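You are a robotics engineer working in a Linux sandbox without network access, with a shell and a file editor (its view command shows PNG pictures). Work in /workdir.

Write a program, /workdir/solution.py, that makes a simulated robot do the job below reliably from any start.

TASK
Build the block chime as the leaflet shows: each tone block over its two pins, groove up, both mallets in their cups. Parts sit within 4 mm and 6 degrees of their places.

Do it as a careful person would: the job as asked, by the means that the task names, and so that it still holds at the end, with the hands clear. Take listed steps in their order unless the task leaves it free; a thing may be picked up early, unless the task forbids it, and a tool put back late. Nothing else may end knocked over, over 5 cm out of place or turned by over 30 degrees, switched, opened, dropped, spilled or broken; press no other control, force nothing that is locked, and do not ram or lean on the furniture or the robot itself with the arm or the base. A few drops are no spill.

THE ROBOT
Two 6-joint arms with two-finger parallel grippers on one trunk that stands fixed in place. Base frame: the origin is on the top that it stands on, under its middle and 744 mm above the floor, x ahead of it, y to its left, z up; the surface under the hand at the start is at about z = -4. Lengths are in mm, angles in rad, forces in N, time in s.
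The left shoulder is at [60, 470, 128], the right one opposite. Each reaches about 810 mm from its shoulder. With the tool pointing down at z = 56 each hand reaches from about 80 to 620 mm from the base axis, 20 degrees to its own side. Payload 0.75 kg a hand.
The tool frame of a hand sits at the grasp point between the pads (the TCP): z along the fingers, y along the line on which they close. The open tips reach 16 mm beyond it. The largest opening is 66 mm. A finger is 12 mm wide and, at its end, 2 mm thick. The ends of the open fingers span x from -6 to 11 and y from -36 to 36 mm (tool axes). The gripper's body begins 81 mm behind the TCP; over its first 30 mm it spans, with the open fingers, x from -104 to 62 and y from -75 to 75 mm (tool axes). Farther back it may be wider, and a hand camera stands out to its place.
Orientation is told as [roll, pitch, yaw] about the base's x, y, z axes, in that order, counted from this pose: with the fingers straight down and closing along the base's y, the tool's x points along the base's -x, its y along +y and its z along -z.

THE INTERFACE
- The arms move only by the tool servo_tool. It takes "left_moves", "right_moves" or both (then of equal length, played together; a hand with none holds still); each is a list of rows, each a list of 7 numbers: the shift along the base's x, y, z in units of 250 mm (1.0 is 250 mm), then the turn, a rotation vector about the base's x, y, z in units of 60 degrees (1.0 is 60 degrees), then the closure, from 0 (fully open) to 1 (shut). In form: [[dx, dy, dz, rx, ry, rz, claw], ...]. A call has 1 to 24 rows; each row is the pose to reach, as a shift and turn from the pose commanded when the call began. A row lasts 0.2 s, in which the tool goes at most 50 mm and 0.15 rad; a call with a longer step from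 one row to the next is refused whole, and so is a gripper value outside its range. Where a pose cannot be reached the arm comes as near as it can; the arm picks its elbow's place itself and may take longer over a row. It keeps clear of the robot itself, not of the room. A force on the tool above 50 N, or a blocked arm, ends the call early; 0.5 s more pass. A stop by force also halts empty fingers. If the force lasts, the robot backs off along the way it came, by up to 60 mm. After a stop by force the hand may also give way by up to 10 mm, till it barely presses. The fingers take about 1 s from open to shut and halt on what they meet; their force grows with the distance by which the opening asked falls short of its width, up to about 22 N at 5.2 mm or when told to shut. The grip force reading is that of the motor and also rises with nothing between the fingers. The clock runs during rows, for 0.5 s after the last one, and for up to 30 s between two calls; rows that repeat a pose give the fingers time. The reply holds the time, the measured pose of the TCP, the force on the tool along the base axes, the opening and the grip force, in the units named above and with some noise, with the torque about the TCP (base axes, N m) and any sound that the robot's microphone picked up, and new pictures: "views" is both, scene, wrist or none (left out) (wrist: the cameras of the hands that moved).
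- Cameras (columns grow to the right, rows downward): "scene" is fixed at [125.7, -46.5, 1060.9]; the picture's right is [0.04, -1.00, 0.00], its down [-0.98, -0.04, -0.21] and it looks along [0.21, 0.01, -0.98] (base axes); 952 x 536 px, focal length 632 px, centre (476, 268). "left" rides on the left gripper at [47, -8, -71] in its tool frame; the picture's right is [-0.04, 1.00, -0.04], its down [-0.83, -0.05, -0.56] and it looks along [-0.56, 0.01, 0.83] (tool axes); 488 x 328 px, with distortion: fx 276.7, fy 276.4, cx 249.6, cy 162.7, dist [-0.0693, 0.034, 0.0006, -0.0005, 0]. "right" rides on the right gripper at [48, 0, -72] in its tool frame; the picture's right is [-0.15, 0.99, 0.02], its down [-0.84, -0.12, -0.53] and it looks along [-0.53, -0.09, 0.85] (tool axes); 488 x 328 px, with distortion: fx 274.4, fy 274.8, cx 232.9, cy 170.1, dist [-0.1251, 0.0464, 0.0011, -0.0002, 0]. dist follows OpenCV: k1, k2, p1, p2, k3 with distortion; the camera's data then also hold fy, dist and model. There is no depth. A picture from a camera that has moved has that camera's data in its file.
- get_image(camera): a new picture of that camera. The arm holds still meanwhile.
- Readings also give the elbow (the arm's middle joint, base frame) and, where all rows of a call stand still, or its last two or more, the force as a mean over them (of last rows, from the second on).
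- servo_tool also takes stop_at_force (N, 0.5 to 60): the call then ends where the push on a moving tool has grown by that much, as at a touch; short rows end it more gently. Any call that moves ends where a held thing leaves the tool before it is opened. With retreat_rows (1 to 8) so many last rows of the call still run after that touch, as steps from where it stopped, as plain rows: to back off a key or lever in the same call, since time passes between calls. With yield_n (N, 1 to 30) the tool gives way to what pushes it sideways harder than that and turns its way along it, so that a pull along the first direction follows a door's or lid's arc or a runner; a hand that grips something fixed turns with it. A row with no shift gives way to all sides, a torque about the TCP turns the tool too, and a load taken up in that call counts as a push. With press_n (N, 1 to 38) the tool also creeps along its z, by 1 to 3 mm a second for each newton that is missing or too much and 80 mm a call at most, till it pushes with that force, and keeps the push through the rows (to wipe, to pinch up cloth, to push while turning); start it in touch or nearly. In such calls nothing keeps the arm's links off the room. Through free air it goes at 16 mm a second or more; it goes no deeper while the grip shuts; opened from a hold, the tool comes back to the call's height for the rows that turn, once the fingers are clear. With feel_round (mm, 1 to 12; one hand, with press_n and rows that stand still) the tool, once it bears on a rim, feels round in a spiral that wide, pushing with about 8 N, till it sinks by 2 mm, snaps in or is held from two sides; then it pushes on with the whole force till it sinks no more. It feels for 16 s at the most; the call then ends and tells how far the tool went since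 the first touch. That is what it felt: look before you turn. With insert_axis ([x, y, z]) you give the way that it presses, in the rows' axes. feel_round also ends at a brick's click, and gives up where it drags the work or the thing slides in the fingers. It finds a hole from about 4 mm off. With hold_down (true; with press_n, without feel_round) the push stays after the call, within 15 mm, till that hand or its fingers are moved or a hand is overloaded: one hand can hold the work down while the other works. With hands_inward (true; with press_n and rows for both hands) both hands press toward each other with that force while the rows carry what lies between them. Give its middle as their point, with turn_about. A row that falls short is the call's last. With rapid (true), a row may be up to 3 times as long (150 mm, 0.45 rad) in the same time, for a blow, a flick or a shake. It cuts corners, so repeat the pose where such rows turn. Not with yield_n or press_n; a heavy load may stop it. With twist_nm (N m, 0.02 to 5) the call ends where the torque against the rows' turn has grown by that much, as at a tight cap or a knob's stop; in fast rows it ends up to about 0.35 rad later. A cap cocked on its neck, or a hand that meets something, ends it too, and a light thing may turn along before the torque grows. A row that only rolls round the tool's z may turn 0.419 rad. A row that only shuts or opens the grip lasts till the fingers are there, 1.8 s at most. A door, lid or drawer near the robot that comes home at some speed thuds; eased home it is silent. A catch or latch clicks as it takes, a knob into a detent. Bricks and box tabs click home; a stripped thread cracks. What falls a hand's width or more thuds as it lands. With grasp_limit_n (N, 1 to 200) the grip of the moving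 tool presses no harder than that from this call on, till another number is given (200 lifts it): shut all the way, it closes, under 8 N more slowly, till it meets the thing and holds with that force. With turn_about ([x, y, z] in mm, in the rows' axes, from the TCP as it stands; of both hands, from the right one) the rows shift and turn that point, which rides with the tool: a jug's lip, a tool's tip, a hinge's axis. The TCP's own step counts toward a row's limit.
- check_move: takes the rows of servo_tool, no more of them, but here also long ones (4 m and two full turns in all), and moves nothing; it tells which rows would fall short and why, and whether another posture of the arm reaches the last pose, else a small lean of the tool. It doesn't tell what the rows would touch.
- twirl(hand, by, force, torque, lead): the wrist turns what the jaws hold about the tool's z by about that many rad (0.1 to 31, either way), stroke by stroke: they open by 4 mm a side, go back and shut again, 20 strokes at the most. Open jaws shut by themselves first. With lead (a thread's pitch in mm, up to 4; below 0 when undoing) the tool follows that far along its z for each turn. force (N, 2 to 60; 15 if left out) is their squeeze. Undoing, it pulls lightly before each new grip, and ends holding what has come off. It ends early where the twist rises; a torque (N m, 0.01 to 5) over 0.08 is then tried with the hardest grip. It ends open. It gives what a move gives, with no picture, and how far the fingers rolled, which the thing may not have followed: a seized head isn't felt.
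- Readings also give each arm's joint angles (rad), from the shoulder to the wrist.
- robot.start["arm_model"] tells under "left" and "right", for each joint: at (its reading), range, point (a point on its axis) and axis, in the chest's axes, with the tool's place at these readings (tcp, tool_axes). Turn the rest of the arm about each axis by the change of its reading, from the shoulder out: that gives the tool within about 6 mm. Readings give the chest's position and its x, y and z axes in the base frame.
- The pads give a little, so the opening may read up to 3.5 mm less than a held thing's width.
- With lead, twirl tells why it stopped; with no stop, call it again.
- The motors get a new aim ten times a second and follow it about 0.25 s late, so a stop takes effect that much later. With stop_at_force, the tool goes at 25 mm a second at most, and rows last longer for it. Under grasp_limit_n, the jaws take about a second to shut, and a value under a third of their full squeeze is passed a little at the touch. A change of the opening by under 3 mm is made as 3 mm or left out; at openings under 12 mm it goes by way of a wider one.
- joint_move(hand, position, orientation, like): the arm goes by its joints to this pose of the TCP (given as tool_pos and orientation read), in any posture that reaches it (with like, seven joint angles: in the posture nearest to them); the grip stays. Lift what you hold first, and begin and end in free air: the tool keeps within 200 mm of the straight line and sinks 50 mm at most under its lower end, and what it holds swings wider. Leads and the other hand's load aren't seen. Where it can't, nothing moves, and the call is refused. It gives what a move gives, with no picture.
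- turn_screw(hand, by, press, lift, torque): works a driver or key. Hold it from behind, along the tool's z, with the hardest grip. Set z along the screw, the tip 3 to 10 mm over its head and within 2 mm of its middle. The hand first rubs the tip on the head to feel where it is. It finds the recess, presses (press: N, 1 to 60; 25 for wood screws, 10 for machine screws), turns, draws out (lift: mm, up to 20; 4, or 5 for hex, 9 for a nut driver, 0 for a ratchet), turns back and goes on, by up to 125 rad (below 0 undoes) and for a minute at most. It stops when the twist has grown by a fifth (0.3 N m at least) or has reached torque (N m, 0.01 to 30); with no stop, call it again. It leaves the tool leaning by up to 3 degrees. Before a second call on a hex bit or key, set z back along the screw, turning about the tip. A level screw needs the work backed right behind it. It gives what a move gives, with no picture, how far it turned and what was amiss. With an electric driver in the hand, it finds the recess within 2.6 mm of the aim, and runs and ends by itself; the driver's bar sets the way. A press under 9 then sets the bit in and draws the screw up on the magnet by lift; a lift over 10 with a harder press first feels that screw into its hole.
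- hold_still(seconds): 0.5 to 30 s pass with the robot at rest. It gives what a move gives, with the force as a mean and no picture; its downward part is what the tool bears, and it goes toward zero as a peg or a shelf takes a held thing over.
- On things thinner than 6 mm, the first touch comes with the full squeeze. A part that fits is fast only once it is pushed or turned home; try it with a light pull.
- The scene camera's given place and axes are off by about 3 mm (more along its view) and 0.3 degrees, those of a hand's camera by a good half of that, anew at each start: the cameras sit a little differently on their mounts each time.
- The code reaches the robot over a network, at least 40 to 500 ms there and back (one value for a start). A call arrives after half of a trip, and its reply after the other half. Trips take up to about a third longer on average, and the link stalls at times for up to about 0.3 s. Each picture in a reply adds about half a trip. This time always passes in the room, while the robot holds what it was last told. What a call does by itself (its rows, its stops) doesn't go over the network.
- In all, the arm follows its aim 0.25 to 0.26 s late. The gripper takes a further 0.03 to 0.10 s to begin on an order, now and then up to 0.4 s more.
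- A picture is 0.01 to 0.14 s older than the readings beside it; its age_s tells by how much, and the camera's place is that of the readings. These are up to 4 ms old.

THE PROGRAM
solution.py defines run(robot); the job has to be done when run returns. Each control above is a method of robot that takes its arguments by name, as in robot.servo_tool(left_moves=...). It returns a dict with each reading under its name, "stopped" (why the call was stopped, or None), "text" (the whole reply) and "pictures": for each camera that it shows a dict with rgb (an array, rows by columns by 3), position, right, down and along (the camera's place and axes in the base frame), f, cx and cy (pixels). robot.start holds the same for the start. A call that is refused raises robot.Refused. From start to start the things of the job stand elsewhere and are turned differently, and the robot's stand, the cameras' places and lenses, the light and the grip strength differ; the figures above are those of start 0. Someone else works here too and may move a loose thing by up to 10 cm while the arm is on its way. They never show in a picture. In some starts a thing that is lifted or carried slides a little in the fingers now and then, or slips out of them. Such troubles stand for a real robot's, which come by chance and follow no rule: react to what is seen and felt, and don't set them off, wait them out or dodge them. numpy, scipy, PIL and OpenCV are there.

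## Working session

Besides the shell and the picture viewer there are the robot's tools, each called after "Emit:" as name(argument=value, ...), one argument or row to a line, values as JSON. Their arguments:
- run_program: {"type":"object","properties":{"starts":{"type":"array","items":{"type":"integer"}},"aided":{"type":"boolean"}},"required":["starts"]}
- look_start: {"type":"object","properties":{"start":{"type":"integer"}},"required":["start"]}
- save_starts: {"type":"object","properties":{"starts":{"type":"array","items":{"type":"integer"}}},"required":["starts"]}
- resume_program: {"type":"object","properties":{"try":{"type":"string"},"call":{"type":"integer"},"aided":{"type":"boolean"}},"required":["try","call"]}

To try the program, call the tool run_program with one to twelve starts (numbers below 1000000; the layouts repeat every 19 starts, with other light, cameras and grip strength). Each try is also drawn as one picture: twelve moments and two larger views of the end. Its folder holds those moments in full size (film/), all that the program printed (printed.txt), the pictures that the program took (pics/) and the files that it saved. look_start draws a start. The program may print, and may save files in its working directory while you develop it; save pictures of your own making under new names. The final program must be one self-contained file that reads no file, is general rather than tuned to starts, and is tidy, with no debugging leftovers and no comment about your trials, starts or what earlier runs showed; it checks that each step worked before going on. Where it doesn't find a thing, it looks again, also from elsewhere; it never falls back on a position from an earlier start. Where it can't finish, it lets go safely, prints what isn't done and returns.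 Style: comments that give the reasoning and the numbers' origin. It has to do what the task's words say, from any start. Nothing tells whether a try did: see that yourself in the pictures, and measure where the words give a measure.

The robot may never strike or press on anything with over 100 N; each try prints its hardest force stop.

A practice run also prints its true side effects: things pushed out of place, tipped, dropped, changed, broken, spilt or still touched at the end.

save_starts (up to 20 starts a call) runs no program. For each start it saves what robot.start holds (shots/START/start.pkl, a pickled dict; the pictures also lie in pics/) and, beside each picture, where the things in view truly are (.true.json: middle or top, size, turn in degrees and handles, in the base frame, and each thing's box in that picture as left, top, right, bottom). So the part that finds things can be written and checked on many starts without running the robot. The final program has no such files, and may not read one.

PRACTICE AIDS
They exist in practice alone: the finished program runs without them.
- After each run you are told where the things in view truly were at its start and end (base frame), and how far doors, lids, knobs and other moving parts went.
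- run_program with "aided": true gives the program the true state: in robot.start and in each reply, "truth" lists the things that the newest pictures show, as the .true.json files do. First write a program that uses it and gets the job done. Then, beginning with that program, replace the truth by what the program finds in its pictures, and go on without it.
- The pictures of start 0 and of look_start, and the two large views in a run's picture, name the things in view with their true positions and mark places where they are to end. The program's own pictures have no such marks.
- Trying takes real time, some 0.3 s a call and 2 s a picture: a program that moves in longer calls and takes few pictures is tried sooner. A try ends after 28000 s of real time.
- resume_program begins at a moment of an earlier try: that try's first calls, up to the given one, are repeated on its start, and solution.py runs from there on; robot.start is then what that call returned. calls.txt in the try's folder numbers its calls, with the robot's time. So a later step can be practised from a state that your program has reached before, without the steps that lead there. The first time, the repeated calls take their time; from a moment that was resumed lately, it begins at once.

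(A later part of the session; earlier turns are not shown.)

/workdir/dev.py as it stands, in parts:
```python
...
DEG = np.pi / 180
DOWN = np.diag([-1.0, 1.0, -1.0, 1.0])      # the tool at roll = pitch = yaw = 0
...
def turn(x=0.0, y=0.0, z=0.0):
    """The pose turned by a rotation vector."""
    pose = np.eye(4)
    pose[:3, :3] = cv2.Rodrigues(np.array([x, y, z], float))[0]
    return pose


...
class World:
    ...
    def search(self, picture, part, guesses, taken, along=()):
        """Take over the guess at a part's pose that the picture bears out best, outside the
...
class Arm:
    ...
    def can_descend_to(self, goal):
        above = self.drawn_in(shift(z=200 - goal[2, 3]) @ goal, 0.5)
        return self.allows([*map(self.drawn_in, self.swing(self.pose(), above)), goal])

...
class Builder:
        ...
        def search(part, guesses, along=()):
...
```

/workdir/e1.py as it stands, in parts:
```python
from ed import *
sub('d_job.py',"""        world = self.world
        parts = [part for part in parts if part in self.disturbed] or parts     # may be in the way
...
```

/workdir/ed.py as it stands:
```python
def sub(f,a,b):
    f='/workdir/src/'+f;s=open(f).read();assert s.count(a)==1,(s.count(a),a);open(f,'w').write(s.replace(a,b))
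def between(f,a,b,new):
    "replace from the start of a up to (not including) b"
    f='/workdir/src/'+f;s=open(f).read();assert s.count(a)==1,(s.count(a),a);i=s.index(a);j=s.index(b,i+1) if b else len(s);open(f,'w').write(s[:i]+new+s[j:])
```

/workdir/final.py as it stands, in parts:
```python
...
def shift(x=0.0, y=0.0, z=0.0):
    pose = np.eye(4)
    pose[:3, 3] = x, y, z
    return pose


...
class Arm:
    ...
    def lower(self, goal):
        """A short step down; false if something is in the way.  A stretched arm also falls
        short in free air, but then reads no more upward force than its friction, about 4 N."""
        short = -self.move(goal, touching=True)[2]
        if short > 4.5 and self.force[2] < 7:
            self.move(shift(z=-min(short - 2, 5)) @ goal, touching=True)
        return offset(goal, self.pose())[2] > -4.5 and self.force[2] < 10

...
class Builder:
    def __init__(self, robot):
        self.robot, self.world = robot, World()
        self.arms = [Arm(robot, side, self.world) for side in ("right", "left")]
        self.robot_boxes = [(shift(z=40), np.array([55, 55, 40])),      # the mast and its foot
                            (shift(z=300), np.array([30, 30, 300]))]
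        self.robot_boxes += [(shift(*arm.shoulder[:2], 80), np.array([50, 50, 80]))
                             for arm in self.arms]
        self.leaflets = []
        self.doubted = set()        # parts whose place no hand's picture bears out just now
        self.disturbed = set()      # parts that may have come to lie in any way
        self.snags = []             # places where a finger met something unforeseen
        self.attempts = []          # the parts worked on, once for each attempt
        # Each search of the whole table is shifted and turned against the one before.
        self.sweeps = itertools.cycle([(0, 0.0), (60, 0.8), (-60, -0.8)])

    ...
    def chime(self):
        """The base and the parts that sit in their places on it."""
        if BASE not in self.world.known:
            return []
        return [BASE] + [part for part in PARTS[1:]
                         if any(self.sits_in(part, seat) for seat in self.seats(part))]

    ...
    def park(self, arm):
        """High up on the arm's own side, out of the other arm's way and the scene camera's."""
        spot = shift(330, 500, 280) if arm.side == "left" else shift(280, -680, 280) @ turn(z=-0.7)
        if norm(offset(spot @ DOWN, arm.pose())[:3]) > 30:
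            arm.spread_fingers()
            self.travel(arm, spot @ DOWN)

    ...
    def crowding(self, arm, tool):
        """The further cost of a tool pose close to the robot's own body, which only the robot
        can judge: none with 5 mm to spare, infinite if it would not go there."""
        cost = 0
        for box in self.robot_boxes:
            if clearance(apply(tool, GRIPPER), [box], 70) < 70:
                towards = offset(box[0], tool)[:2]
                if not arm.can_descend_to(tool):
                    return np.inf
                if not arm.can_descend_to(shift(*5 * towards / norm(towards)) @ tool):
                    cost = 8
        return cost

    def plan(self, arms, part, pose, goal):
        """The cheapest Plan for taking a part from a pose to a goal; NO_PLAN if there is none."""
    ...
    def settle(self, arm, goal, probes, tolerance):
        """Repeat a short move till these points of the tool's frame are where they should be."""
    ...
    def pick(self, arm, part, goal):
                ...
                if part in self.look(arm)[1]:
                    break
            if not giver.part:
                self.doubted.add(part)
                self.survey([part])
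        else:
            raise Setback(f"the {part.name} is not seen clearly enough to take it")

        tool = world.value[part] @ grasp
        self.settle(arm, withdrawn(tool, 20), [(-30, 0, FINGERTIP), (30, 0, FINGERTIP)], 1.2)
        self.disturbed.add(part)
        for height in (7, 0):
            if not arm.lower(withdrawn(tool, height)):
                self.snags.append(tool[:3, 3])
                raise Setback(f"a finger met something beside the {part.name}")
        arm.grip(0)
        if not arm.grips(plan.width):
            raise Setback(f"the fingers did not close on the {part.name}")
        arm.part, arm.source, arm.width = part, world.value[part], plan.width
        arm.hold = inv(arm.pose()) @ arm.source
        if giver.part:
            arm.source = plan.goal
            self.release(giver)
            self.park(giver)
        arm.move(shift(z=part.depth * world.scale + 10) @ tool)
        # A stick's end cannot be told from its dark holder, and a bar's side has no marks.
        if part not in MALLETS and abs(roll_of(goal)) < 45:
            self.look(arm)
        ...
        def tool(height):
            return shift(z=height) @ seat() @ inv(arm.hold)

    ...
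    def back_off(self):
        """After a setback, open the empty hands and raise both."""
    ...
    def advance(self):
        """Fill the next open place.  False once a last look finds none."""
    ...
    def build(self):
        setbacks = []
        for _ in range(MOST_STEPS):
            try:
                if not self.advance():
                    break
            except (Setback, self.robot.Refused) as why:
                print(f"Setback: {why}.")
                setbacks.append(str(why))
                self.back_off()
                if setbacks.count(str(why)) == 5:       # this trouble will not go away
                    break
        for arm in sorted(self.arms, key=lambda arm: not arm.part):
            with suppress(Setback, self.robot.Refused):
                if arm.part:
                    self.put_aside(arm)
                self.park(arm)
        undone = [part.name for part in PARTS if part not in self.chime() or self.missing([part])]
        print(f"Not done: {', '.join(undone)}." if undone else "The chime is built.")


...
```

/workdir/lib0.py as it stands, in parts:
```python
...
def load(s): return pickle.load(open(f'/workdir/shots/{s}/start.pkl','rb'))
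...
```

View /workdir/runs/043_start262/film.png

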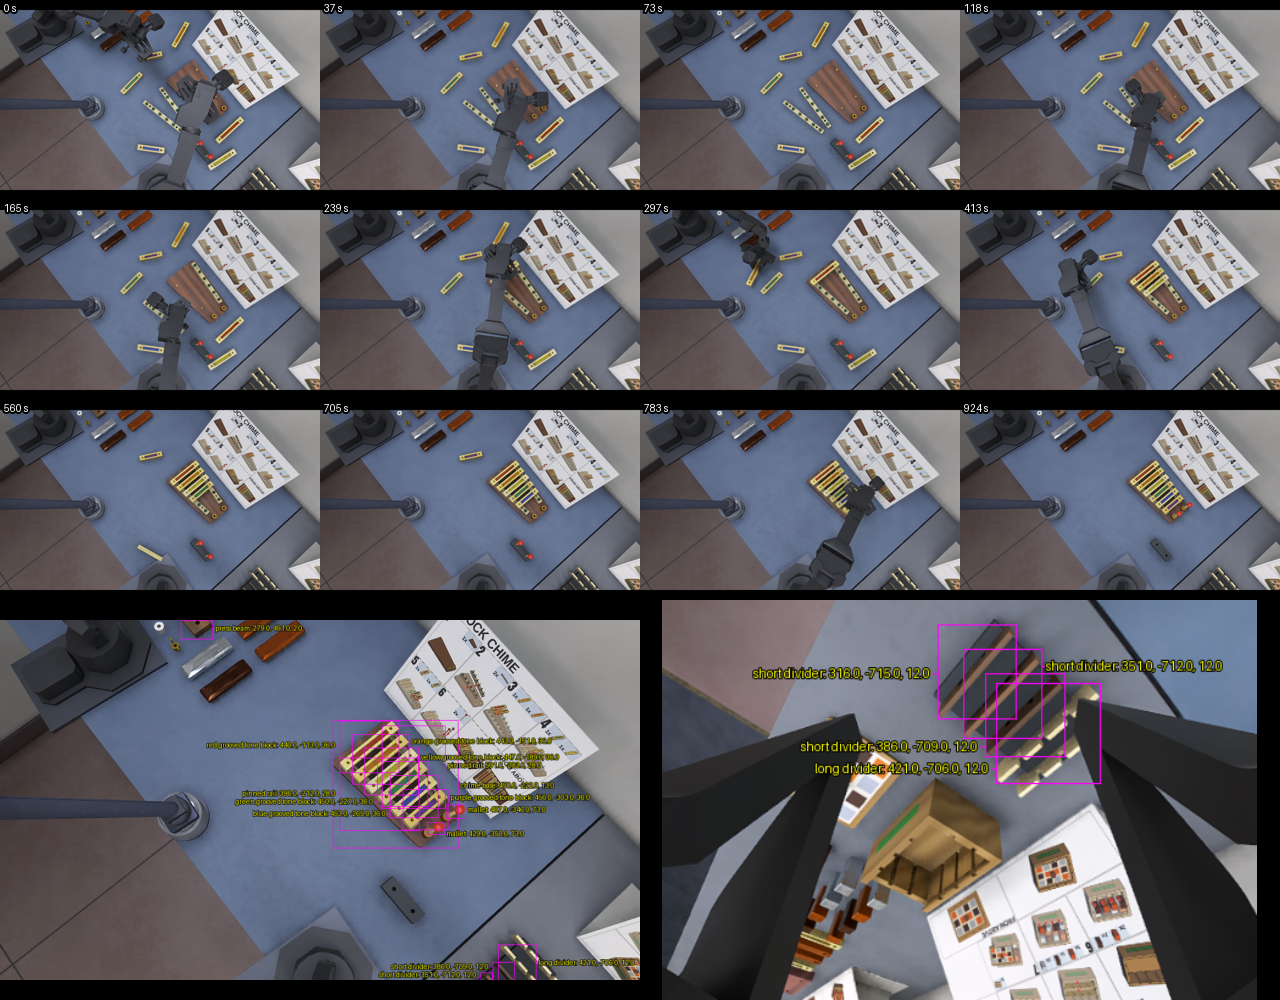

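```bash
cd /workdir && cp solution.py old/final_043.py && python build.py dev
```

```text
(no output)
```

Emit:
run_program(
  starts=[262,266],
)

```text
start 262: the program ran to its end; ended at 690 s after 561 calls; force stops 0; side effects: none; picture: runs/045_start262/film.png
truly, at the start (base frame, mm): chime base middle [450.0, -222.0, 13.0], turned -85.0 degrees; pinned rail middle [246.0, -219.0, 12.0], turned -73.0 degrees; pinned rail middle [315.0, -213.0, 12.0], turned -89.0 degrees; red grooved tone block middle [457.0, -439.0, 0.0], turned 6.0 degrees; orange grooved tone block middle [551.0, 68.0, 0.0], turned -153.0 degrees; yellow grooved tone block middle [350.0, -521.0, 0.0], turned 176.0 degrees; green grooved tone block middle [216.0, -3.0, 0.0], turned -168.0 degrees; blue grooved tone block middle [119.0, -305.0, 0.0], turned -42.0 degrees; purple grooved tone block middle [366.0, 58.0, 0.0], turned -22.0 degrees; mallet middle [296.0, -403.0, 62.0], turned -85.0 degrees; mallet middle [299.0, -466.0, 62.0], turned -85.0 degrees; slim dark foil packet middle [261.0, 233.0, 2.0], turned 5.0 degrees; slim copper foil packet middle [430.0, 248.0, 2.0], turned 5.0 degrees; slim silver foil packet middle [254.0, 313.0, 2.0], turned 5.0 degrees; slim copper foil packet middle [423.0, 328.0, 2.0], turned 5.0 degrees; leaflet middle [664.0, -204.0, 118.0], turned -88.0 degrees
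truly, at the end (base frame, mm): chime base middle [450.0, -222.0, 13.0], turned -85.0 degrees; pinned rail middle [395.0, -213.0, 28.0], turned -78.0 degrees; pinned rail middle [501.0, -204.0, 28.0], turned -93.0 degrees; red grooved tone block middle [440.0, -114.0, 36.0], turned 5.0 degrees; orange grooved tone block middle [443.0, -152.0, 36.0], turned 5.0 degrees; yellow grooved tone block middle [446.0, -191.0, 36.0], turned -175.0 degrees; green grooved tone block middle [450.0, -228.0, 36.0], turned -175.0 degrees; blue grooved tone block middle [452.0, -266.0, 36.0], turned -175.0 degrees; purple grooved tone block middle [455.0, -304.0, 36.0], turned 5.0 degrees; mallet middle [429.0, -352.0, 73.0], turned -63.0 degrees; mallet middle [488.0, -346.0, 73.0], turned -66.0 degrees; short divider middle [316.0, -715.0, 12.0], turned -85.0 degrees; short divider middle [351.0, -712.0, 12.0], turned -85.0 degrees; short divider middle [386.0, -709.0, 12.0], turned -85.0 degrees; press beam middle [279.0, 491.0, 2.0], turned -85.0 degrees; long divider middle [421.0, -706.0, 12.0], turned -85.0 degrees
The chime is built.
[561] END calls 561 pics 126 real s 611.25 cpu 82.54

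start 266: the program ran to its end; ended at 1024 s after 799 calls; force stops 0; side effects: none; picture: runs/045_start266/film.png
truly, at the start (base frame, mm): chime base middle [455.0, -114.0, 19.0], turned -85.0 degrees; pinned rail middle [233.0, -146.0, 18.0], turned -82.0 degrees; pinned rail middle [284.0, -23.0, 18.0], turned -92.0 degrees; red grooved tone block middle [487.0, -335.0, 5.0], turned -151.0 degrees; orange grooved tone block middle [188.0, 158.0, 5.0], turned -165.0 degrees; yellow grooved tone block middle [433.0, -438.0, 5.0], turned 0.0 degrees; green grooved tone block middle [427.0, 88.0, 5.0], turned 0.0 degrees; blue grooved tone block middle [75.0, -317.0, 5.0], turned 141.0 degrees; purple grooved tone block middle [558.0, 210.0, 5.0], turned -17.0 degrees; mallet middle [287.0, -331.0, 72.0], turned -84.0 degrees; mallet middle [291.0, -399.0, 72.0], turned -84.0 degrees; slim dark foil packet middle [245.0, 303.0, 6.0], turned 6.0 degrees; slim copper foil packet middle [414.0, 320.0, 6.0], turned 6.0 degrees; slim silver foil packet middle [237.0, 383.0, 6.0], turned 6.0 degrees; slim copper foil packet middle [406.0, 399.0, 6.0], turned 6.0 degrees; leaflet middle [659.0, -94.0, 120.0], turned -84.0 degrees
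truly, at the end (base frame, mm): chime base middle [455.0, -114.0, 19.0], turned -85.0 degrees; pinned rail middle [397.0, -102.0, 35.0], turned -78.0 degrees; pinned rail middle [511.0, -93.0, 35.0], turned -92.0 degrees; red grooved tone block middle [446.0, 7.0, 44.0], turned -176.0 degrees; orange grooved tone block middle [449.0, -37.0, 44.0], turned -175.0 degrees; yellow grooved tone block middle [452.0, -77.0, 44.0], turned 5.0 degrees; green grooved tone block middle [455.0, -119.0, 44.0], turned 5.0 degrees; blue grooved tone block middle [458.0, -160.0, 44.0], turned -176.0 degrees; purple grooved tone block middle [463.0, -201.0, 44.0], turned 5.0 degrees; mallet middle [496.0, -247.0, 84.0], turned -85.0 degrees; mallet middle [433.0, -254.0, 84.0], turned -85.0 degrees; short divider middle [314.0, -645.0, 16.0], turned -84.0 degrees; short divider middle [348.0, -641.0, 16.0], turned -84.0 degrees; short divider middle [382.0, -638.0, 16.0], turned -84.0 degrees; press base middle [374.0, 572.0, 94.0], turned -84.0 degrees; press beam middle [260.0, 561.0, 7.0], turned -84.0 degrees
The chime is built.
[799] END calls 799 pics 142 real s 810.23 cpu 92.11
```

```bash
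cd /workdir && python - <<'E'
import json,glob,os
for d,lo,hi in (('runs/043_start262',400,570),):
    pics={int(os.path.basename(f).split('_')[0]):f for f in glob.glob(d+'/pics/*.json')}
    print(sorted(pics)[:12]);out=[]
    k=0;keys=sorted(pics)
    for l in open(d+'/calls.txt'):
        p=l.split()
        if not p[0].isdigit(): print(l);continue
        s={'servo_tool':'s','check_move':'c','get_image':'I'}.get(p[3],p[3])
        if s=='I':
            f=pics.get(int(p[0])) if len(keys) and max(keys)>400 else pics[keys[min(k+(keys[0]==0),len(keys)-1)]];k+=1
            j=json.load(open(f));s='\nI%s@%s %s%s'%(p[0],p[1],os.path.basename(f)[:-5],[round(x) for x in j['position']])
        if lo<float(p[1])<hi: out.append(s)
    print(' '.join(out))
E
```

```text
[0, 9, 10, 15, 18, 22, 25, 29, 35, 41, 45, 50]Traceback (most recent call last):
  File "<stdin>", line 12, in <module>
TypeError: expected str, bytes or os.PathLike object, not NoneType
```

```bash
cd /workdir && python - <<'E'
import json,glob,os
for d,lo,hi in (('runs/043_start262',400,570),):
    pics=sorted(glob.glob(d+'/pics/*.json'),key=lambda f:int(os.path.basename(f).split('_')[0]))
    calls=[l.split() for l in open(d+'/calls.txt') if l[0].isdigit()]
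    n=sum(p[3]=='get_image' for p in calls);print(n,len(pics));pics=pics[-n:];out=[];k=0
    for p in calls:
        s={'servo_tool':'s','check_move':'c','get_image':'I'}.get(p[3],p[3])
        if s=='I':
            f=pics[k];k+=1
            j=json.load(open(f));s='\nI%s@%s %s%s'%(p[0],p[1],os.path.basename(f)[:-5],[round(x) for x in j['position']])
        if lo<float(p[1])<hi: out.append(s)
    print(' '.join(out))
E
```

```text
146 149
s s s c s 
I304@405.6 337_right[353, -192, 235] c s 
I307@407.6 340_right[413, -187, 208] c s 
I310@413.3 344_right[119, -16, 206] c s 
I313@415.6 347_right[170, -8, 115] s s s s s 
I319@421.0 353_right[171, -5, 118] c s 
I322@426.6 356_right[348, -230, 200] c s 
I325@428.7 359_right[402, -226, 157] s s s s s s 
I332@435.0 366_right[403, -223, 149] s 
I334@437.0 369_right[403, -224, 140] s s s s s c s 
I342@444.9 377_right[356, -226, 238] c s 
I345@446.9 380_right[413, -224, 212] c c c c c c c c c s s 
I357@455.0 392_right[52, -235, 212] c s 
I360@457.2 395_right[91, -271, 116] s s s s s s s c c c c c s s 
I375@472.9 411_right[186, -372, 204] c s 
I378@474.9 414_right[149, -339, 119] s s s s s s s c c c c c c c c c s s 
I397@490.8 434_right[53, -234, 204] c s 
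I400@492.8 437_right[89, -269, 116] s s s s s s c c c c c s s 
I414@507.5 451_right[185, -372, 204] c s 
I417@509.5 455_right[150, -339, 119] s s s s s s s 
I425@516.9 463_right[148, -341, 115] c s s s s s c s 
I434@526.7 472_right[246, -295, 278] c s s 
I438@548.3 477_right[-76, -206, 252] c c c c c c c c c c c c s s 
I453@559.6 492_scene[150, -331, 1043] c c c c c c c c c s
```

```bash
cd /workdir && cat > solution.py <<'E'
def run(robot):
    print(robot.start['text'][:1500])
E
grep -n "PICK blue" -A14 runs/045_start262/log.txt | cut -c1-260 | head -40;  grep -n "PICK blue" -B6 runs/045_start262/log.txt | cut -c1-420 | head -8
```

```text
308:[353] PICK blue block right (117.9,-304.5,0.0 y137.7 t0.0) cost 0.31 grasp (0.0,0.0,20.0 y0.0 t0.0) open 38.93
309-[354]   travel right (154.9,-338.1,140.0 y137.7 t0.0) room 18.00 ends 30.00 30.00 3 200.00
310-[357]   look right blu:120/120 s 0.9590 [-0.04  0.15 -0.18  0.72  0.4  -1.33]
311-[358]   travel right (117.9,-304.5,52.1 y137.7 t0.0) room 13.69 ends 30.00 27.89 1 52.05
312-[360]   look right blu:87/87 s 0.9590 [-0.04  0.15 -0.18  0.72  0.4  -1.33]
313-[361]     move  (117.9,-304.5,40.0 y137.7 t0.0) left [-0.02  0.51 -0.48  0.07 -0.15  0.04] F [1.2 0.3 2.3]
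314-[362]     move T (117.9,-304.5,27.0 y137.7 t0.0) left [ 0.15 -0.55  0.57  0.08 -0.11  0.08] F [ 0.6 -0.3  2.3]
315-[363]     move T (117.9,-304.5,20.0 y137.7 t0.0) left [-0.02 -0.54  0.7   0.09 -0.09  0.09] F [0.2 0.5 3.5]
316-[364]   gap 24.20 24.93
317-[365]     move  (117.9,-304.5,50.9 y137.7 t0.0) left [-0.65  1.1   1.5   0.3  -0.08 -0.1 ] F [ 1.   1.1 -4.3]
318-[366]   look blu:76/77 hold (0.9,0.1,-18.7 y0.1 t0.2) d [-0.63  0.66  0.31  0.06  0.1   0.05]
319-[367]   travel right (397.9,-269.0,129.9 y4.8 t0.2) room 18.00 ends 30.00 30.00 3 129.91
320-[370]   look bas:35/38 1ra:3/3 2ra:15/17 ora:35/35 yel:31/31 gre:20/20 blu:71/73 hold (0.8,0.0,-18.6 y0.1 t0.1) d [ 0.1  -0.04 -0.11 -0.07 -0.05 -0.01]
321-[370]    feet [-53.3   -3.33  50.04 -53.26  -4.12  47.93]
322-[371]   travel right (450.8,-264.4,88.8 y4.8 t0.1) room 1.97 ends 30.00 13.97 1 88.79
302-[341]     move T (447.7,-226.1,58.3 y5.0 t0.8) left [-0.91  0.36 -0.97  0.04  0.11 -0.15] F [0.8 0.3 2.6]
303-[344]   travel right (398.7,-230.5,169.3 y5.1 t0.9) room 18.00 ends 30.00 30.00 1 169.32
304-[346]   look right bas:34/36 1ra:53/54 2ra:73/76 red:36/36 ora:62/62 yel:90/90 gre:89/89 s 0.9590 [-0.04  0.14 -0.18  0.72  0.4  -1.32]
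305-[347]   travel right (458.5,-225.3,149.3 y5.1 t0.9) room 18.00 ends 30.00 30.00 1 149.32
306-[349]   look right bas:54/54 1ra:59/59 red:29/29 ora:30/30 yel:59/59 gre:54/54 s 0.9590 [-0.04  0.15 -0.18  0.72  0.39 -1.32]
307-[349] PLACED green block (449.2,-226.3,35.6 y5.0 t0.3) [ 0.69 -0.48  0.45  0.67 -0.25 -0.04] True
308:[353] PICK blue block right (117.9,-304.5,0.0 y137.7 t0.0) cost 0.31 grasp (0.0,0.0,20.0 y0.0 t0.0) open 38.93
```

Emit:
resume_program(
  try="043_start262",
  call=364,
)

```text
start 262: the program ran to its end; ended at 461 s after 0 calls; force stops 0; side effects: the hand isn't clear of chime blue; picture: runs/046_start262/film.png
truly, at the start (base frame, mm): chime base middle [450.0, -222.0, 13.0], turned -85.0 degrees; pinned rail middle [246.0, -219.0, 12.0], turned -73.0 degrees; pinned rail middle [315.0, -213.0, 12.0], turned -89.0 degrees; red grooved tone block middle [457.0, -439.0, 0.0], turned 6.0 degrees; orange grooved tone block middle [551.0, 68.0, 0.0], turned -153.0 degrees; yellow grooved tone block middle [350.0, -521.0, 0.0], turned 176.0 degrees; green grooved tone block middle [216.0, -3.0, 0.0], turned -168.0 degrees; blue grooved tone block middle [119.0, -305.0, 0.0], turned -42.0 degrees; purple grooved tone block middle [366.0, 58.0, 0.0], turned -22.0 degrees; mallet middle [296.0, -403.0, 62.0], turned -85.0 degrees; mallet middle [299.0, -466.0, 62.0], turned -85.0 degrees; slim dark foil packet middle [261.0, 233.0, 2.0], turned 5.0 degrees; slim copper foil packet middle [430.0, 248.0, 2.0], turned 5.0 degrees; slim silver foil packet middle [254.0, 313.0, 2.0], turned 5.0 degrees; slim copper foil packet middle [423.0, 328.0, 2.0], turned 5.0 degrees; leaflet middle [664.0, -204.0, 118.0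], turned -88.0 degrees
truly, at the end (base frame, mm): chime base middle [450.0, -222.0, 13.0], turned -85.0 degrees; pinned rail middle [396.0, -212.0, 28.0], turned -78.0 degrees; pinned rail middle [501.0, -203.0, 28.0], turned -93.0 degrees; red grooved tone block middle [440.0, -113.0, 36.0], turned 5.0 degrees; orange grooved tone block middle [443.0, -152.0, 36.0], turned 5.0 degrees; yellow grooved tone block middle [447.0, -190.0, 36.0], turned -175.0 degrees; green grooved tone block middle [450.0, -227.0, 36.0], turned -175.0 degrees; blue grooved tone block middle [119.0, -305.0, 0.0], turned -42.0 degrees; purple grooved tone block middle [366.0, 58.0, 0.0], turned -22.0 degrees; mallet middle [296.0, -403.0, 62.0], turned -85.0 degrees; mallet middle [299.0, -466.0, 62.0], turned -85.0 degrees; press base middle [393.0, 501.0, 90.0], turned -85.0 degrees; press beam middle [279.0, 491.0, 2.0], turned -85.0 degrees; white collar middle [202.0, 454.0, 0.0], turned -85.0 degrees; wing nut middle [207.0, 387.0, 4.0], turned -85.0 degrees; slim copper foil packet middle [423.0, 328.0, 2.0], turned 5.0 degrees
time_s: 461.1
left_tool_pos: [335.6, 495.5, 279.3]
left_orientation: [0.011, -0.005, -0.054]
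left_wrist_force: [4.1, 0.0, 2.1]
left_moment: [0.05, -0.02, -0.02]
left_finger_gap: 65.9
left_grasp_force: 0.1
left_joint angles: [-0.086, -0.264, 0.0, 1.682, -0.01, 1.719, -0.143]
left_elbow: [38.8, 468.0, 433.1]
right_tool_pos: [118.2, -305.5, 17.7]
right_orientation: [0.005, -0.004, -0.757]
right_wrist_force: [1.0, 1.5, 1.7]
right_moment: [-0.14, 0.11, -0.03]
right_finger_gap: 39.0
right_grasp_force: 0.0
right_joint angles: [1.236, -0.314, 0.0, 2.681, -0.005, 0.771, 1.997]
right_elbow: [48.0, -504.0, 432.0]
right hand out of reach, approached as far as the arm can: row 1 (row 1: the arm would meet the robot's body; short by 5.0 mm and 0.0 rad)
right joints allow a turn about the tool's z of: [1.047, -5.061]
chest position: [-0.0, 0.1, 128.2]
chest axes: [[1.0, 0.0, 0.0], [0.0, 1.0, 0.0], [0.0, 0.0, 1.0]]
```

```bash
cd /workdir && export OMP_NUM_THREADS=1 && cat > /tmp/e.py <<'E'
import sys; sys.path.insert(0,'/workdir')
from ed import sub
sub('d_job.py','shift(*5 * towards / norm(towards)) @ tool','shift(*5 * towards / norm(towards), -5) @ tool')
sub('d_job.py','''        self.snags = []             # places where a finger met something unforeseen
''','''        self.snags = []             # places where a grasp has failed
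''')
sub('d_job.py','''        tool = world.value[part] @ grasp
        self.settle(''','''        tool = world.value[part] @ grasp
        self.snags.append(tool[:3, 3])      # struck off again once the grip has worked
        self.settle(''')
sub('d_job.py','''                self.snags.append(tool[:3, 3])
                raise''','''                raise''')
sub('d_job.py','''        arm.part, arm.source, arm.width = part, world.value[part], plan.width
''','''        self.snags.pop()
        arm.part, arm.source, arm.width = part, world.value[part], plan.width
''')
sub('d_job.py','''                setbacks.append(str(why))
                self.back_off()
                if setbacks.count(str(why)) == 5:       # this trouble will not go away
''','''                self.back_off()
                setbacks.append((str(why), len(self.chime())))
                if setbacks.count(setbacks[-1]) == 5:       # the same trouble at the same stage
''')
E
python /tmp/e.py && python build.py dev && awk 'length>100' final.py; diff old/src_043/d_job.py src/d_job.py; grep -nE "PICK blue|PLACED green|RELAY blue" runs/045_start266/log.txt | cut -c1-200
cat > s_tmp.py <<'E'

def script(b):
    b.advance()
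    for a in b.arms: b.park(a)
E
python build.py resume 045:262 349 s_tmp.py
```

```text
23c23
<         self.snags = []             # places where a finger met something unforeseen
---
>         self.snags = []             # places where a grasp has failed
434c434
<                 if not arm.can_descend_to(shift(*5 * towards / norm(towards)) @ tool):
---
>                 if not arm.can_descend_to(shift(*5 * towards / norm(towards), -5) @ tool):
527a528
>         self.snags.append(tool[:3, 3])      # struck off again once the grip has worked
532d532
<                 self.snags.append(tool[:3, 3])
536a537
>         self.snags.pop()
814d814
<                 setbacks.append(str(why))
816c816,817
<                 if setbacks.count(str(why)) == 5:       # this trouble will not go away
---
>                 setbacks.append((str(why), len(self.chime())))
>                 if setbacks.count(setbacks[-1]) == 5:       # the same trouble at the same stage
352:[403] PLACED green block (456.9,-118.2,38.2 y4.8 t0.2) [-0.25 -1.32  0.18 -0.26 -1.17 -0.11] True
411:[473] RELAY blue block (220.0,-20.0,0.0 y0.0 t0.0) 7.07 5.45 0.39
434:[497] PICK blue block right (77.5,-316.2,0.0 y140.9 t0.0) cost 5.45 grasp (9.4,-0.0,20.5 y180.0 t36.0) open 40.97
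478:[550] PICK blue block right (77.5,-316.3,0.1 y140.9 t0.0) cost 6.51 grasp (27.0,-0.0,21.0 y180.0 t18.0) open 40.97
501:[583] PICK blue block right (219.9,-19.5,0.4 y-179.9 t0.2) cost 0.39 grasp (0.0,0.0,20.0 y180.0 t0.0) open 40.97
```

Emit:
resume_program(
  try="045_start262",
  call=349,
)

```text
start 262: the program ran to its end; ended at 499 s after 43 calls; force stops 0; side effects: none; picture: runs/047_start262/film.png
truly, at the start (base frame, mm): chime base middle [450.0, -222.0, 13.0], turned -85.0 degrees; pinned rail middle [246.0, -219.0, 12.0], turned -73.0 degrees; pinned rail middle [315.0, -213.0, 12.0], turned -89.0 degrees; red grooved tone block middle [457.0, -439.0, 0.0], turned 6.0 degrees; orange grooved tone block middle [551.0, 68.0, 0.0], turned -153.0 degrees; yellow grooved tone block middle [350.0, -521.0, 0.0], turned 176.0 degrees; green grooved tone block middle [216.0, -3.0, 0.0], turned -168.0 degrees; blue grooved tone block middle [119.0, -305.0, 0.0], turned -42.0 degrees; purple grooved tone block middle [366.0, 58.0, 0.0], turned -22.0 degrees; mallet middle [296.0, -403.0, 62.0], turned -85.0 degrees; mallet middle [299.0, -466.0, 62.0], turned -85.0 degrees; slim dark foil packet middle [261.0, 233.0, 2.0], turned 5.0 degrees; slim copper foil packet middle [430.0, 248.0, 2.0], turned 5.0 degrees; slim silver foil packet middle [254.0, 313.0, 2.0], turned 5.0 degrees; slim copper foil packet middle [423.0, 328.0, 2.0], turned 5.0 degrees; leaflet middle [664.0, -204.0, 118.0], turned -88.0 degrees
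truly, at the end (base frame, mm): chime base middle [450.0, -222.0, 13.0], turned -85.0 degrees; pinned rail middle [396.0, -213.0, 28.0], turned -78.0 degrees; pinned rail middle [501.0, -204.0, 28.0], turned -93.0 degrees; red grooved tone block middle [440.0, -114.0, 36.0], turned 5.0 degrees; orange grooved tone block middle [444.0, -152.0, 36.0], turned 5.0 degrees; yellow grooved tone block middle [446.0, -191.0, 36.0], turned -175.0 degrees; green grooved tone block middle [450.0, -228.0, 36.0], turned -175.0 degrees; blue grooved tone block middle [452.0, -266.0, 36.0], turned -175.0 degrees; purple grooved tone block middle [366.0, 58.0, 0.0], turned -22.0 degrees; mallet middle [296.0, -403.0, 62.0], turned -85.0 degrees; mallet middle [299.0, -466.0, 62.0], turned -85.0 degrees; short divider middle [316.0, -715.0, 12.0], turned -85.0 degrees; short divider middle [351.0, -712.0, 12.0], turned -85.0 degrees; press base middle [393.0, 501.0, 90.0], turned -85.0 degrees; press beam middle [279.0, 491.0, 2.0], turned -85.0 degrees; short divider middle [386.0, -709.0, 12.0], turned -85.0 degrees
[392] END calls 392 pics 9 real s 38.16 cpu 2.74
```

```bash
cd /workdir && cut -c1-230 runs/047_start262/log.txt | head -14; echo ...; sed -n 434,478p runs/045_start266/log.txt | cut -c1-170 | grep -v "   check" | head -20; python build.py resume 045:266 403 s_tmp.py
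```

```text
[353] PICK blue block right (117.9,-304.5,0.0 y137.7 t0.0) cost 0.31 grasp (0.0,0.0,20.0 y0.0 t0.0) open 38.93
[354]   travel right (154.9,-338.1,140.0 y137.7 t0.0) room 18.00 ends 30.00 30.00 3 200.00
[357]   look right blu:120/120 s 0.9590 [-0.04  0.15 -0.18  0.71  0.39 -1.32]
[358]   travel right (117.8,-304.5,52.0 y137.7 t0.0) room 13.24 ends 30.00 27.89 1 52.03
[360]   look right blu:87/87 s 0.9590 [-0.03  0.14 -0.16  0.72  0.38 -1.32]
[361]     move  (117.8,-304.5,40.0 y137.7 t0.0) left [ 0.37  0.32 -0.66  0.11 -0.43 -0.01] F [0.3 0.1 2. ]
[362]     move T (117.8,-304.5,27.0 y137.7 t0.0) left [-0.37 -0.14  1.1  -0.21 -0.24 -0.03] F [0.7 0.6 2.6]
[363]     move T (117.8,-304.5,20.0 y137.7 t0.0) left [-0.53 -0.42  0.12 -0.2  -0.22 -0.01] F [0.  0.7 2.8]
[364]   gap 24.20 24.93
[365]     move  (117.8,-304.5,50.8 y137.7 t0.0) left [-0.46  1.32  1.14  0.13 -0.08 -0.1 ] F [-0.2  1.  -5.2]
[366]   look blu:78/80 hold (1.2,0.1,-19.3 y-0.1 t0.3) d [-0.6   0.59  0.23  0.03  0.13  0.07]
[367]   travel right (397.6,-269.0,130.5 y5.0 t0.3) room 18.00 ends 30.00 30.00 3 130.50
[370]   look bas:37/39 1ra:3/3 2ra:15/18 ora:34/34 yel:33/33 gre:20/20 blu:71/73 hold (0.9,0.1,-19.3 y-0.1 t0.2) d [ 0.27 -0.04 -0.05 -0.06 -0.16 -0.01]
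[370]    feet [-52.93  -4.07  49.25 -52.97  -3.71  48.03]
...
[497] PICK blue block right (77.5,-316.2,0.0 y140.9 t0.0) cost 5.45 grasp (9.4,-0.0,20.5 y180.0 t36.0) open 40.97
[504]   travel right (70.2,-310.3,140.6 y-39.1 t36.0) room 18.00 ends 30.00 30.00 3 291.60
[507]   look right bas:29/30 blu:7/7 1ma:24/24 s 1.0373 [ 0.97  0.23 -0.15 -2.42 -0.69 -3.81]
[508]   travel right (153.6,-291.5,215.0 y-161.9 t0.0) room 18.00 ends 30.00 30.00 1 215.00
[512]   look right blu:120/120 s 1.0374 [ 0.97  0.22 -0.14 -2.43 -0.7  -3.81]
[550] PICK blue block right (77.5,-316.3,0.1 y140.9 t0.0) cost 6.51 grasp (27.0,-0.0,21.0 y180.0 t18.0) open 40.97
```

Emit:
resume_program(
  try="045_start266",
  call=403,
)

```text
start 266: the program ran to its end; ended at 787 s after 218 calls; force stops 0; side effects: none; picture: runs/048_start266/film.png
truly, at the start (base frame, mm): chime base middle [455.0, -114.0, 19.0], turned -85.0 degrees; pinned rail middle [233.0, -146.0, 18.0], turned -82.0 degrees; pinned rail middle [284.0, -23.0, 18.0], turned -92.0 degrees; red grooved tone block middle [487.0, -335.0, 5.0], turned -151.0 degrees; orange grooved tone block middle [188.0, 158.0, 5.0], turned -165.0 degrees; yellow grooved tone block middle [433.0, -438.0, 5.0], turned 0.0 degrees; green grooved tone block middle [427.0, 88.0, 5.0], turned 0.0 degrees; blue grooved tone block middle [75.0, -317.0, 5.0], turned 141.0 degrees; purple grooved tone block middle [558.0, 210.0, 5.0], turned -17.0 degrees; mallet middle [287.0, -331.0, 72.0], turned -84.0 degrees; mallet middle [291.0, -399.0, 72.0], turned -84.0 degrees; slim dark foil packet middle [245.0, 303.0, 6.0], turned 6.0 degrees; slim copper foil packet middle [414.0, 320.0, 6.0], turned 6.0 degrees; slim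 silver foil packet middle [237.0, 383.0, 6.0], turned 6.0 degrees; slim copper foil packet middle [406.0, 399.0, 6.0], turned 6.0 degrees; leaflet middle [659.0, -94.0, 120.0], turned -84.0 degrees
truly, at the end (base frame, mm): chime base middle [455.0, -114.0, 19.0], turned -85.0 degrees; pinned rail middle [397.0, -102.0, 35.0], turned -78.0 degrees; pinned rail middle [510.0, -93.0, 35.0], turned -93.0 degrees; red grooved tone block middle [446.0, 7.0, 44.0], turned -176.0 degrees; orange grooved tone block middle [449.0, -37.0, 44.0], turned -175.0 degrees; yellow grooved tone block middle [451.0, -77.0, 44.0], turned 5.0 degrees; green grooved tone block middle [455.0, -119.0, 44.0], turned 5.0 degrees; blue grooved tone block middle [458.0, -159.0, 44.0], turned -175.0 degrees; purple grooved tone block middle [558.0, 210.0, 5.0], turned -17.0 degrees; mallet middle [287.0, -331.0, 72.0], turned -84.0 degrees; mallet middle [291.0, -399.0, 72.0], turned -84.0 degrees; short divider middle [314.0, -645.0, 16.0], turned -84.0 degrees; short divider middle [348.0, -641.0, 16.0], turned -84.0 degrees; short divider middle [382.0, -638.0, 16.0], turned -84.0 degrees; press base middle [374.0, 572.0, 94.0], turned -84.0 degrees; press beam middle [260.0, 561.0, 7.0], turned -84.0 degrees
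[621] END calls 621 pics 18 real s 125.06 cpu 7.95
```

```bash
cd /workdir && python - <<'E'
import pickle,numpy as np,glob,re
np.set_printoptions(precision=2,suppress=True,linewidth=200)
s,calls,moves,snaps=pickle.load(open('runs/047_start262/rec.pkl','rb'))
for n in range(350,366):
    name,kw,r=calls[n-1]
    if name=='servo_tool':
        print(n,np.array(kw['right_moves'])[-1]*[250,250,250,60,60,60,1],len(kw['right_moves']),r['time_s'],r['right_tool_pos'],r['right_joint angles'])
    elif name=='check_move': print(n,np.array(kw['right_moves'])[-1]*[250,250,250,60,60,60,1],r['text'][:200].replace('\n',' | '))
for d in sorted(glob.glob('runs/0[23]*/rec.pkl')):
    try: calls=pickle.load(open(d,'rb'))[1]
    except Exception: continue
    for n,(name,kw,r) in enumerate(calls):
        if name=='servo_tool' and isinstance(r,dict) and 'out of reach' in r['text']:
            k=[k for k in kw if k.endswith('moves')][0]
            print(d[5:17],n+1,len(kw[k]),r[k[:-5]+'tool_pos'],re.search('.*out of reach.*',r['text'])[0][55:260])
E
sed -n 360,368p runs/043_start262/calls.txt; grep -vE "   check|move|travel" runs/048_start266/log.txt | cut -c1-170 | head -14
```

```text
350 [-342.46  -76.16 -119.9    -0.83    1.35  133.19    0.  ] every row is in reach
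351 [-344.15  -80.87 -124.9    -0.81    1.36  133.2     0.  ] every row is in reach
352 [-342.46  -76.16 -119.9    -0.83    1.35  133.19    0.  ] every row is in reach
353 [-344.15  -80.87 -124.9    -0.81    1.36  133.2     0.  ] every row is in reach
354 [-304.86 -110.54   -0.21   -1.2     1.59  132.83    0.  ] every row is in reach
355 [-265.16  -79.19   60.27   -1.04    1.22  110.88    0.  ] 24 455.4 [200.5, -305.6, 200.5] [0.859, -0.468, 0.0, 2.114, 0.005, 1.501, -1.134]
356 [-40.2  -31.88 -62.4   -0.65   0.58  22.28   0.  ] 10 457.9 [157.4, -339.7, 141.5] [0.922, -0.628, 0.0, 2.416, 0.005, 1.365, -1.466]
358 [-37.28  35.31 -93.32   0.78  -1.04  -0.11   0.41] every row is in reach
359 [-37.99  33.84 -95.18   0.32  -0.96  -0.03   0.41] 7 460.2 [118.6, -305.0, 47.0] [1.23, -0.407, 0.0, 2.623, -0.003, 0.929, -1.154]
361 [  0.45   0.25 -14.62   0.29  -0.36   0.17   0.41] 2 461.3 [119.0, -304.9, 31.8] [1.23, -0.363, 0.0, 2.655, -0.005, 0.846, -1.155]
362 [  0.08   0.16 -13.36   0.1   -0.26   0.03   0.41] 2 462.3 [119.6, -304.4, 17.1] [1.23, -0.311, 0.0, 2.681, -0.007, 0.763, -1.155]
363 [-0.1  -0.04 -6.95  0.01  0.02  0.02  0.41] 2 463.3 [119.7, -304.1, 11.1] [1.23, -0.286, 0.0, 2.688, -0.007, 0.731, -1.155]
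364 [0. 0. 0. 0. 0. 0. 1.] 2 464.6 [119.3, -305.3, 10.3] [1.23, -0.286, 0.0, 2.693, -0.009, 0.728, -1.154]
365 [ 1.48  3.3  34.34  0.85 -0.39 -0.1   1.  ] 3 465.8 [119.9, -305.9, 40.8] [1.23, -0.394, 0.0, 2.639, -0.012, 0.894, -1.154]
022_start4/r 74 2 [134.2, 117.9, 48.2] an: row 1 (row 1: the arm can't take that pose from this posture; short by 0.0 mm and 0.07 rad)
022_start4/r 475 2 [174.3, -130.2, 56.7] an: row 1 (row 1: joint 4 at its end (1 is at the shoulder); short by 3.0 mm and 0.035 rad)
022_start4/r 541 2 [181.6, -127.3, 52.8] an: row 1 (row 1: joint 4 at its end (1 is at the shoulder); short by 4.0 mm and 0.017 rad)
022_start4/r 648 5 [141.3, 103.9, 33.3] an: row 4 (row 4: joint 2 at its end (1 is at the shoulder); short by 7.0 mm and 0.052 rad)
022_start4/r 671 4 [142.1, 102.4, 44.4] an: row 1 (row 1: the arm is stretched; short by 11.0 mm and 0.017 rad)
022_start4/r 679 2 [140.8, 101.8, 29.1] an: row 1 (row 1: the arm is stretched; short by 4.0 mm and 0.0 rad)
360 457.2 s get_image
361 458.3 s servo_tool
362 459.3 s servo_tool
363 460.3 s servo_tool
364 461.1 s servo_tool
365 462.2 s servo_tool
366 463.4 s servo_tool
367 464.4 s servo_tool
368 464.5 s check_move
[473] RELAY blue block (220.0,-20.0,0.0 y0.0 t0.0) 7.07 5.45 0.39
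[497] PICK blue block right (77.5,-316.2,0.0 y140.9 t0.0) cost 5.45 grasp (9.4,-0.0,20.5 y180.0 t36.0) open 40.97
[507]   look right bas:29/32 blu:6/6 1ma:24/24 s 1.0373 [ 0.97  0.23 -0.15 -2.41 -0.69 -3.82]
[512]   look right blu:120/120 s 1.0373 [ 0.97  0.22 -0.14 -2.42 -0.7  -3.81]
[550] PICK blue block right (77.5,-316.3,0.1 y140.8 t0.0) cost 6.51 grasp (27.0,-0.0,21.0 y180.0 t18.0) open 40.97
[555]   look right blu:120/120 1ma:15/15 2ma:18/18 s 1.0374 [ 0.96  0.22 -0.14 -2.43 -0.7  -3.81]
[558]   look right blu:108/113 s 1.0373 [ 0.97  0.22 -0.13 -2.43 -0.71 -3.81]
[562]   gap 26.40 26.97
[564]   look blu:102/106 hold (19.0,-0.1,-28.6 y179.4 t18.0) d [ 0.11  1.03 -0.07  0.16  0.06  0.39]
[567]   look bas:8/8 1ra:18/22 2ra:1/1 red:17/26 ora:18/18 yel:2/2 blu:98/104[1.0, 0.63] hold (18.9,-0.0,-28.5 y179.4 t18.1) d [ 0.12  0.05 -0.12 -0.09  0.08  0.03]
[578]   look right bas:54/54 1ra:23/26 2ra:15/24![0.41] red:60/84 ora:83/90[1.0, 0.54] yel:79/92 gre:88/89 blu:120/120 pur:9/9 s 1.0373 [ 0.96  0.21 -0.13 -2.43 -0.7  -3.
[581]   look right bas:50/50 1ra:24/27 2ra:10/20![0.33] red:63/92![1.0, 0.38] ora:83/91[1.0, 0.54] yel:79/91 gre:86/86 blu:75/75 s 1.0374 [ 0.96  0.22 -0.12 -2.43 -0.7  -
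[583] PICK blue block right (220.2,-20.1,0.4 y-179.8 t0.1) cost 0.39 grasp (0.0,0.0,20.0 y180.0 t0.0) open 40.97
[586]   look right bas:55/55 1ra:29/31 red:38/38 ora:30/31 yel:22/22 gre:16/16 blu:120/120 s 1.0374 [ 0.95  0.21 -0.12 -2.42 -0.71 -3.82]
```

```bash
cd /workdir && export OMP_NUM_THREADS=1 && cat > s_tmp.py <<'E'

def script(b):
    arm = b.arms[0]
    for way in (0, np.pi):
        tool = shift(117.9, -304.5, 20) @ turn(z=137.7 * DEG + way) @ DOWN
        t = arm.shoulder[:2] - tool[:2, 3]; t /= norm(t)
        for down in (0, 5, 10, 13, 16, 20, 25):
            print(round(way), down, ''.join('.x'[not arm.can_descend_to(shift(*k * t, -down) @ tool)] for k in (-20, -10, -5, -2, 0, 2, 5, 10, 15)))
E
python build.py resume 045:262 349 s_tmp.py
```

```text
(no output)
```

Emit:
resume_program(
  try="045_start262",
  call=349,
)

```text
start 262: the program ran to its end; ended at 459 s after 126 calls; force stops 0; side effects: none; picture: runs/049_start262/film.png
truly, at the start (base frame, mm): chime base middle [450.0, -222.0, 13.0], turned -85.0 degrees; pinned rail middle [246.0, -219.0, 12.0], turned -73.0 degrees; pinned rail middle [315.0, -213.0, 12.0], turned -89.0 degrees; red grooved tone block middle [457.0, -439.0, 0.0], turned 6.0 degrees; orange grooved tone block middle [551.0, 68.0, 0.0], turned -153.0 degrees; yellow grooved tone block middle [350.0, -521.0, 0.0], turned 176.0 degrees; green grooved tone block middle [216.0, -3.0, 0.0], turned -168.0 degrees; blue grooved tone block middle [119.0, -305.0, 0.0], turned -42.0 degrees; purple grooved tone block middle [366.0, 58.0, 0.0], turned -22.0 degrees; mallet middle [296.0, -403.0, 62.0], turned -85.0 degrees; mallet middle [299.0, -466.0, 62.0], turned -85.0 degrees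; slim dark foil packet middle [261.0, 233.0, 2.0], turned 5.0 degrees; slim copper foil packet middle [430.0, 248.0, 2.0], turned 5.0 degrees; slim silver foil packet middle [254.0, 313.0, 2.0], turned 5.0 degrees; slim copper foil packet middle [423.0, 328.0, 2.0], turned 5.0 degrees; leaflet middle [664.0, -204.0, 118.0], turned -88.0 degrees
truly, at the end (base frame, mm): chime base middle [450.0, -222.0, 13.0], turned -85.0 degrees; pinned rail middle [396.0, -213.0, 28.0], turned -78.0 degrees; pinned rail middle [501.0, -204.0, 28.0], turned -93.0 degrees; red grooved tone block middle [440.0, -114.0, 36.0], turned 5.0 degrees; orange grooved tone block middle [444.0, -152.0, 36.0], turned 5.0 degrees; yellow grooved tone block middle [446.0, -191.0, 36.0], turned -175.0 degrees; green grooved tone block middle [450.0, -228.0, 36.0], turned -175.0 degrees; blue grooved tone block middle [119.0, -305.0, 0.0], turned -42.0 degrees; purple grooved tone block middle [366.0, 58.0, 0.0], turned -22.0 degrees; mallet middle [299.0, -466.0, 62.0], turned -85.0 degrees; leaflet middle [664.0, -204.0, 118.0], turned -88.0 degrees; press base middle [393.0, 501.0, 90.0], turned -85.0 degrees; press beam middle [279.0, 491.0, 2.0], turned -85.0 degrees; white collar middle [202.0, 454.0, 0.0], turned -85.0 degrees; wing nut middle [207.0, 387.0, 4.0], turned -85.0 degrees; slim copper foil packet middle [423.0, 328.0, 2.0], turned 5.0 degrees
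0 0 .......xx
0 5 .......xx
0 10 .......xx
0 13 .....xxxx
0 16 .....xxxx
0 20 .....xxxx
0 25 .....xxxx
3 0 .......xx
3 5 .......xx
3 10 ......xxx
3 13 .....xxxx
3 16 .....xxxx
3 20 .....xxxx
3 25 ....xxxxx
[475] END calls 475 pics 0 real s 17.53 cpu 1.03
```

```bash
cd /workdir && export OMP_NUM_THREADS=1 && cat > /tmp/e.py <<'E'
import sys; sys.path.insert(0,'/workdir')
from ed import sub
sub('d_job.py','''                if not arm.can_descend_to(shift(*5 * towards / norm(towards), -5) @ tool):
''','''                # Drawn in, the arm sags less, so its commands end up a good centimetre lower.
                if not arm.can_descend_to(shift(*5 * towards / norm(towards), -15) @ tool):
''')
E
python /tmp/e.py && python build.py dev && awk 'length>100' final.py
cat > s_tmp.py <<'E'

def script(b):
    b.advance()
    for a in b.arms: b.park(a)
E
python build.py resume 045:262 349 s_tmp.py
```

```text
(no output)
```

Emit:
resume_program(
  try="045_start262",
  call=349,
)

```text
start 262: the program ran to its end; ended at 502 s after 52 calls; force stops 0; side effects: none; picture: runs/050_start262/film.png
truly, at the start (base frame, mm): chime base middle [450.0, -222.0, 13.0], turned -85.0 degrees; pinned rail middle [246.0, -219.0, 12.0], turned -73.0 degrees; pinned rail middle [315.0, -213.0, 12.0], turned -89.0 degrees; red grooved tone block middle [457.0, -439.0, 0.0], turned 6.0 degrees; orange grooved tone block middle [551.0, 68.0, 0.0], turned -153.0 degrees; yellow grooved tone block middle [350.0, -521.0, 0.0], turned 176.0 degrees; green grooved tone block middle [216.0, -3.0, 0.0], turned -168.0 degrees; blue grooved tone block middle [119.0, -305.0, 0.0], turned -42.0 degrees; purple grooved tone block middle [366.0, 58.0, 0.0], turned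 -22.0 degrees; mallet middle [296.0, -403.0, 62.0], turned -85.0 degrees; mallet middle [299.0, -466.0, 62.0], turned -85.0 degrees; slim dark foil packet middle [261.0, 233.0, 2.0], turned 5.0 degrees; slim copper foil packet middle [430.0, 248.0, 2.0], turned 5.0 degrees; slim silver foil packet middle [254.0, 313.0, 2.0], turned 5.0 degrees; slim copper foil packet middle [423.0, 328.0, 2.0], turned 5.0 degrees; leaflet middle [664.0, -204.0, 118.0], turned -88.0 degrees
truly, at the end (base frame, mm): chime base middle [450.0, -222.0, 13.0], turned -85.0 degrees; pinned rail middle [396.0, -213.0, 28.0], turned -78.0 degrees; pinned rail middle [501.0, -204.0, 28.0], turned -93.0 degrees; red grooved tone block middle [440.0, -114.0, 36.0], turned 5.0 degrees; orange grooved tone block middle [444.0, -152.0, 36.0], turned 5.0 degrees; yellow grooved tone block middle [446.0, -191.0, 36.0], turned -175.0 degrees; green grooved tone block middle [450.0, -228.0, 36.0], turned -175.0 degrees; blue grooved tone block middle [452.0, -266.0, 36.0], turned -175.0 degrees; purple grooved tone block middle [366.0, 58.0, 0.0], turned -22.0 degrees; mallet middle [296.0, -403.0, 62.0], turned -85.0 degrees; mallet middle [299.0, -466.0, 62.0], turned -85.0 degrees; short divider middle [316.0, -715.0, 12.0], turned -85.0 degrees; short divider middle [351.0, -712.0, 12.0], turned -85.0 degrees; press base middle [393.0, 501.0, 90.0], turned -85.0 degrees; press beam middle [279.0, 491.0, 2.0], turned -85.0 degrees; short divider middle [386.0, -709.0, 12.0], turned -85.0 degrees
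[401] END calls 401 pics 9 real s 45.13 cpu 3.16
```

```bash
cd /workdir && grep -E "PICK|RELAY|PLACED|SETBACK|CRASH|MISSED" runs/050_start262/log.txt | cut -c1-170; python build.py resume 045:266 403 s_tmp.py
```

```text
[361] PICK blue block right (117.9,-304.5,0.0 y137.7 t0.0) cost 1.26 grasp (2.2,0.0,20.6 y0.0 t8.0) open 38.93
[398] PLACED blue block (450.4,-263.9,35.5 y4.8 t0.2) [-1.16  0.28  0.28 -1.15  0.24  0.01] True
```

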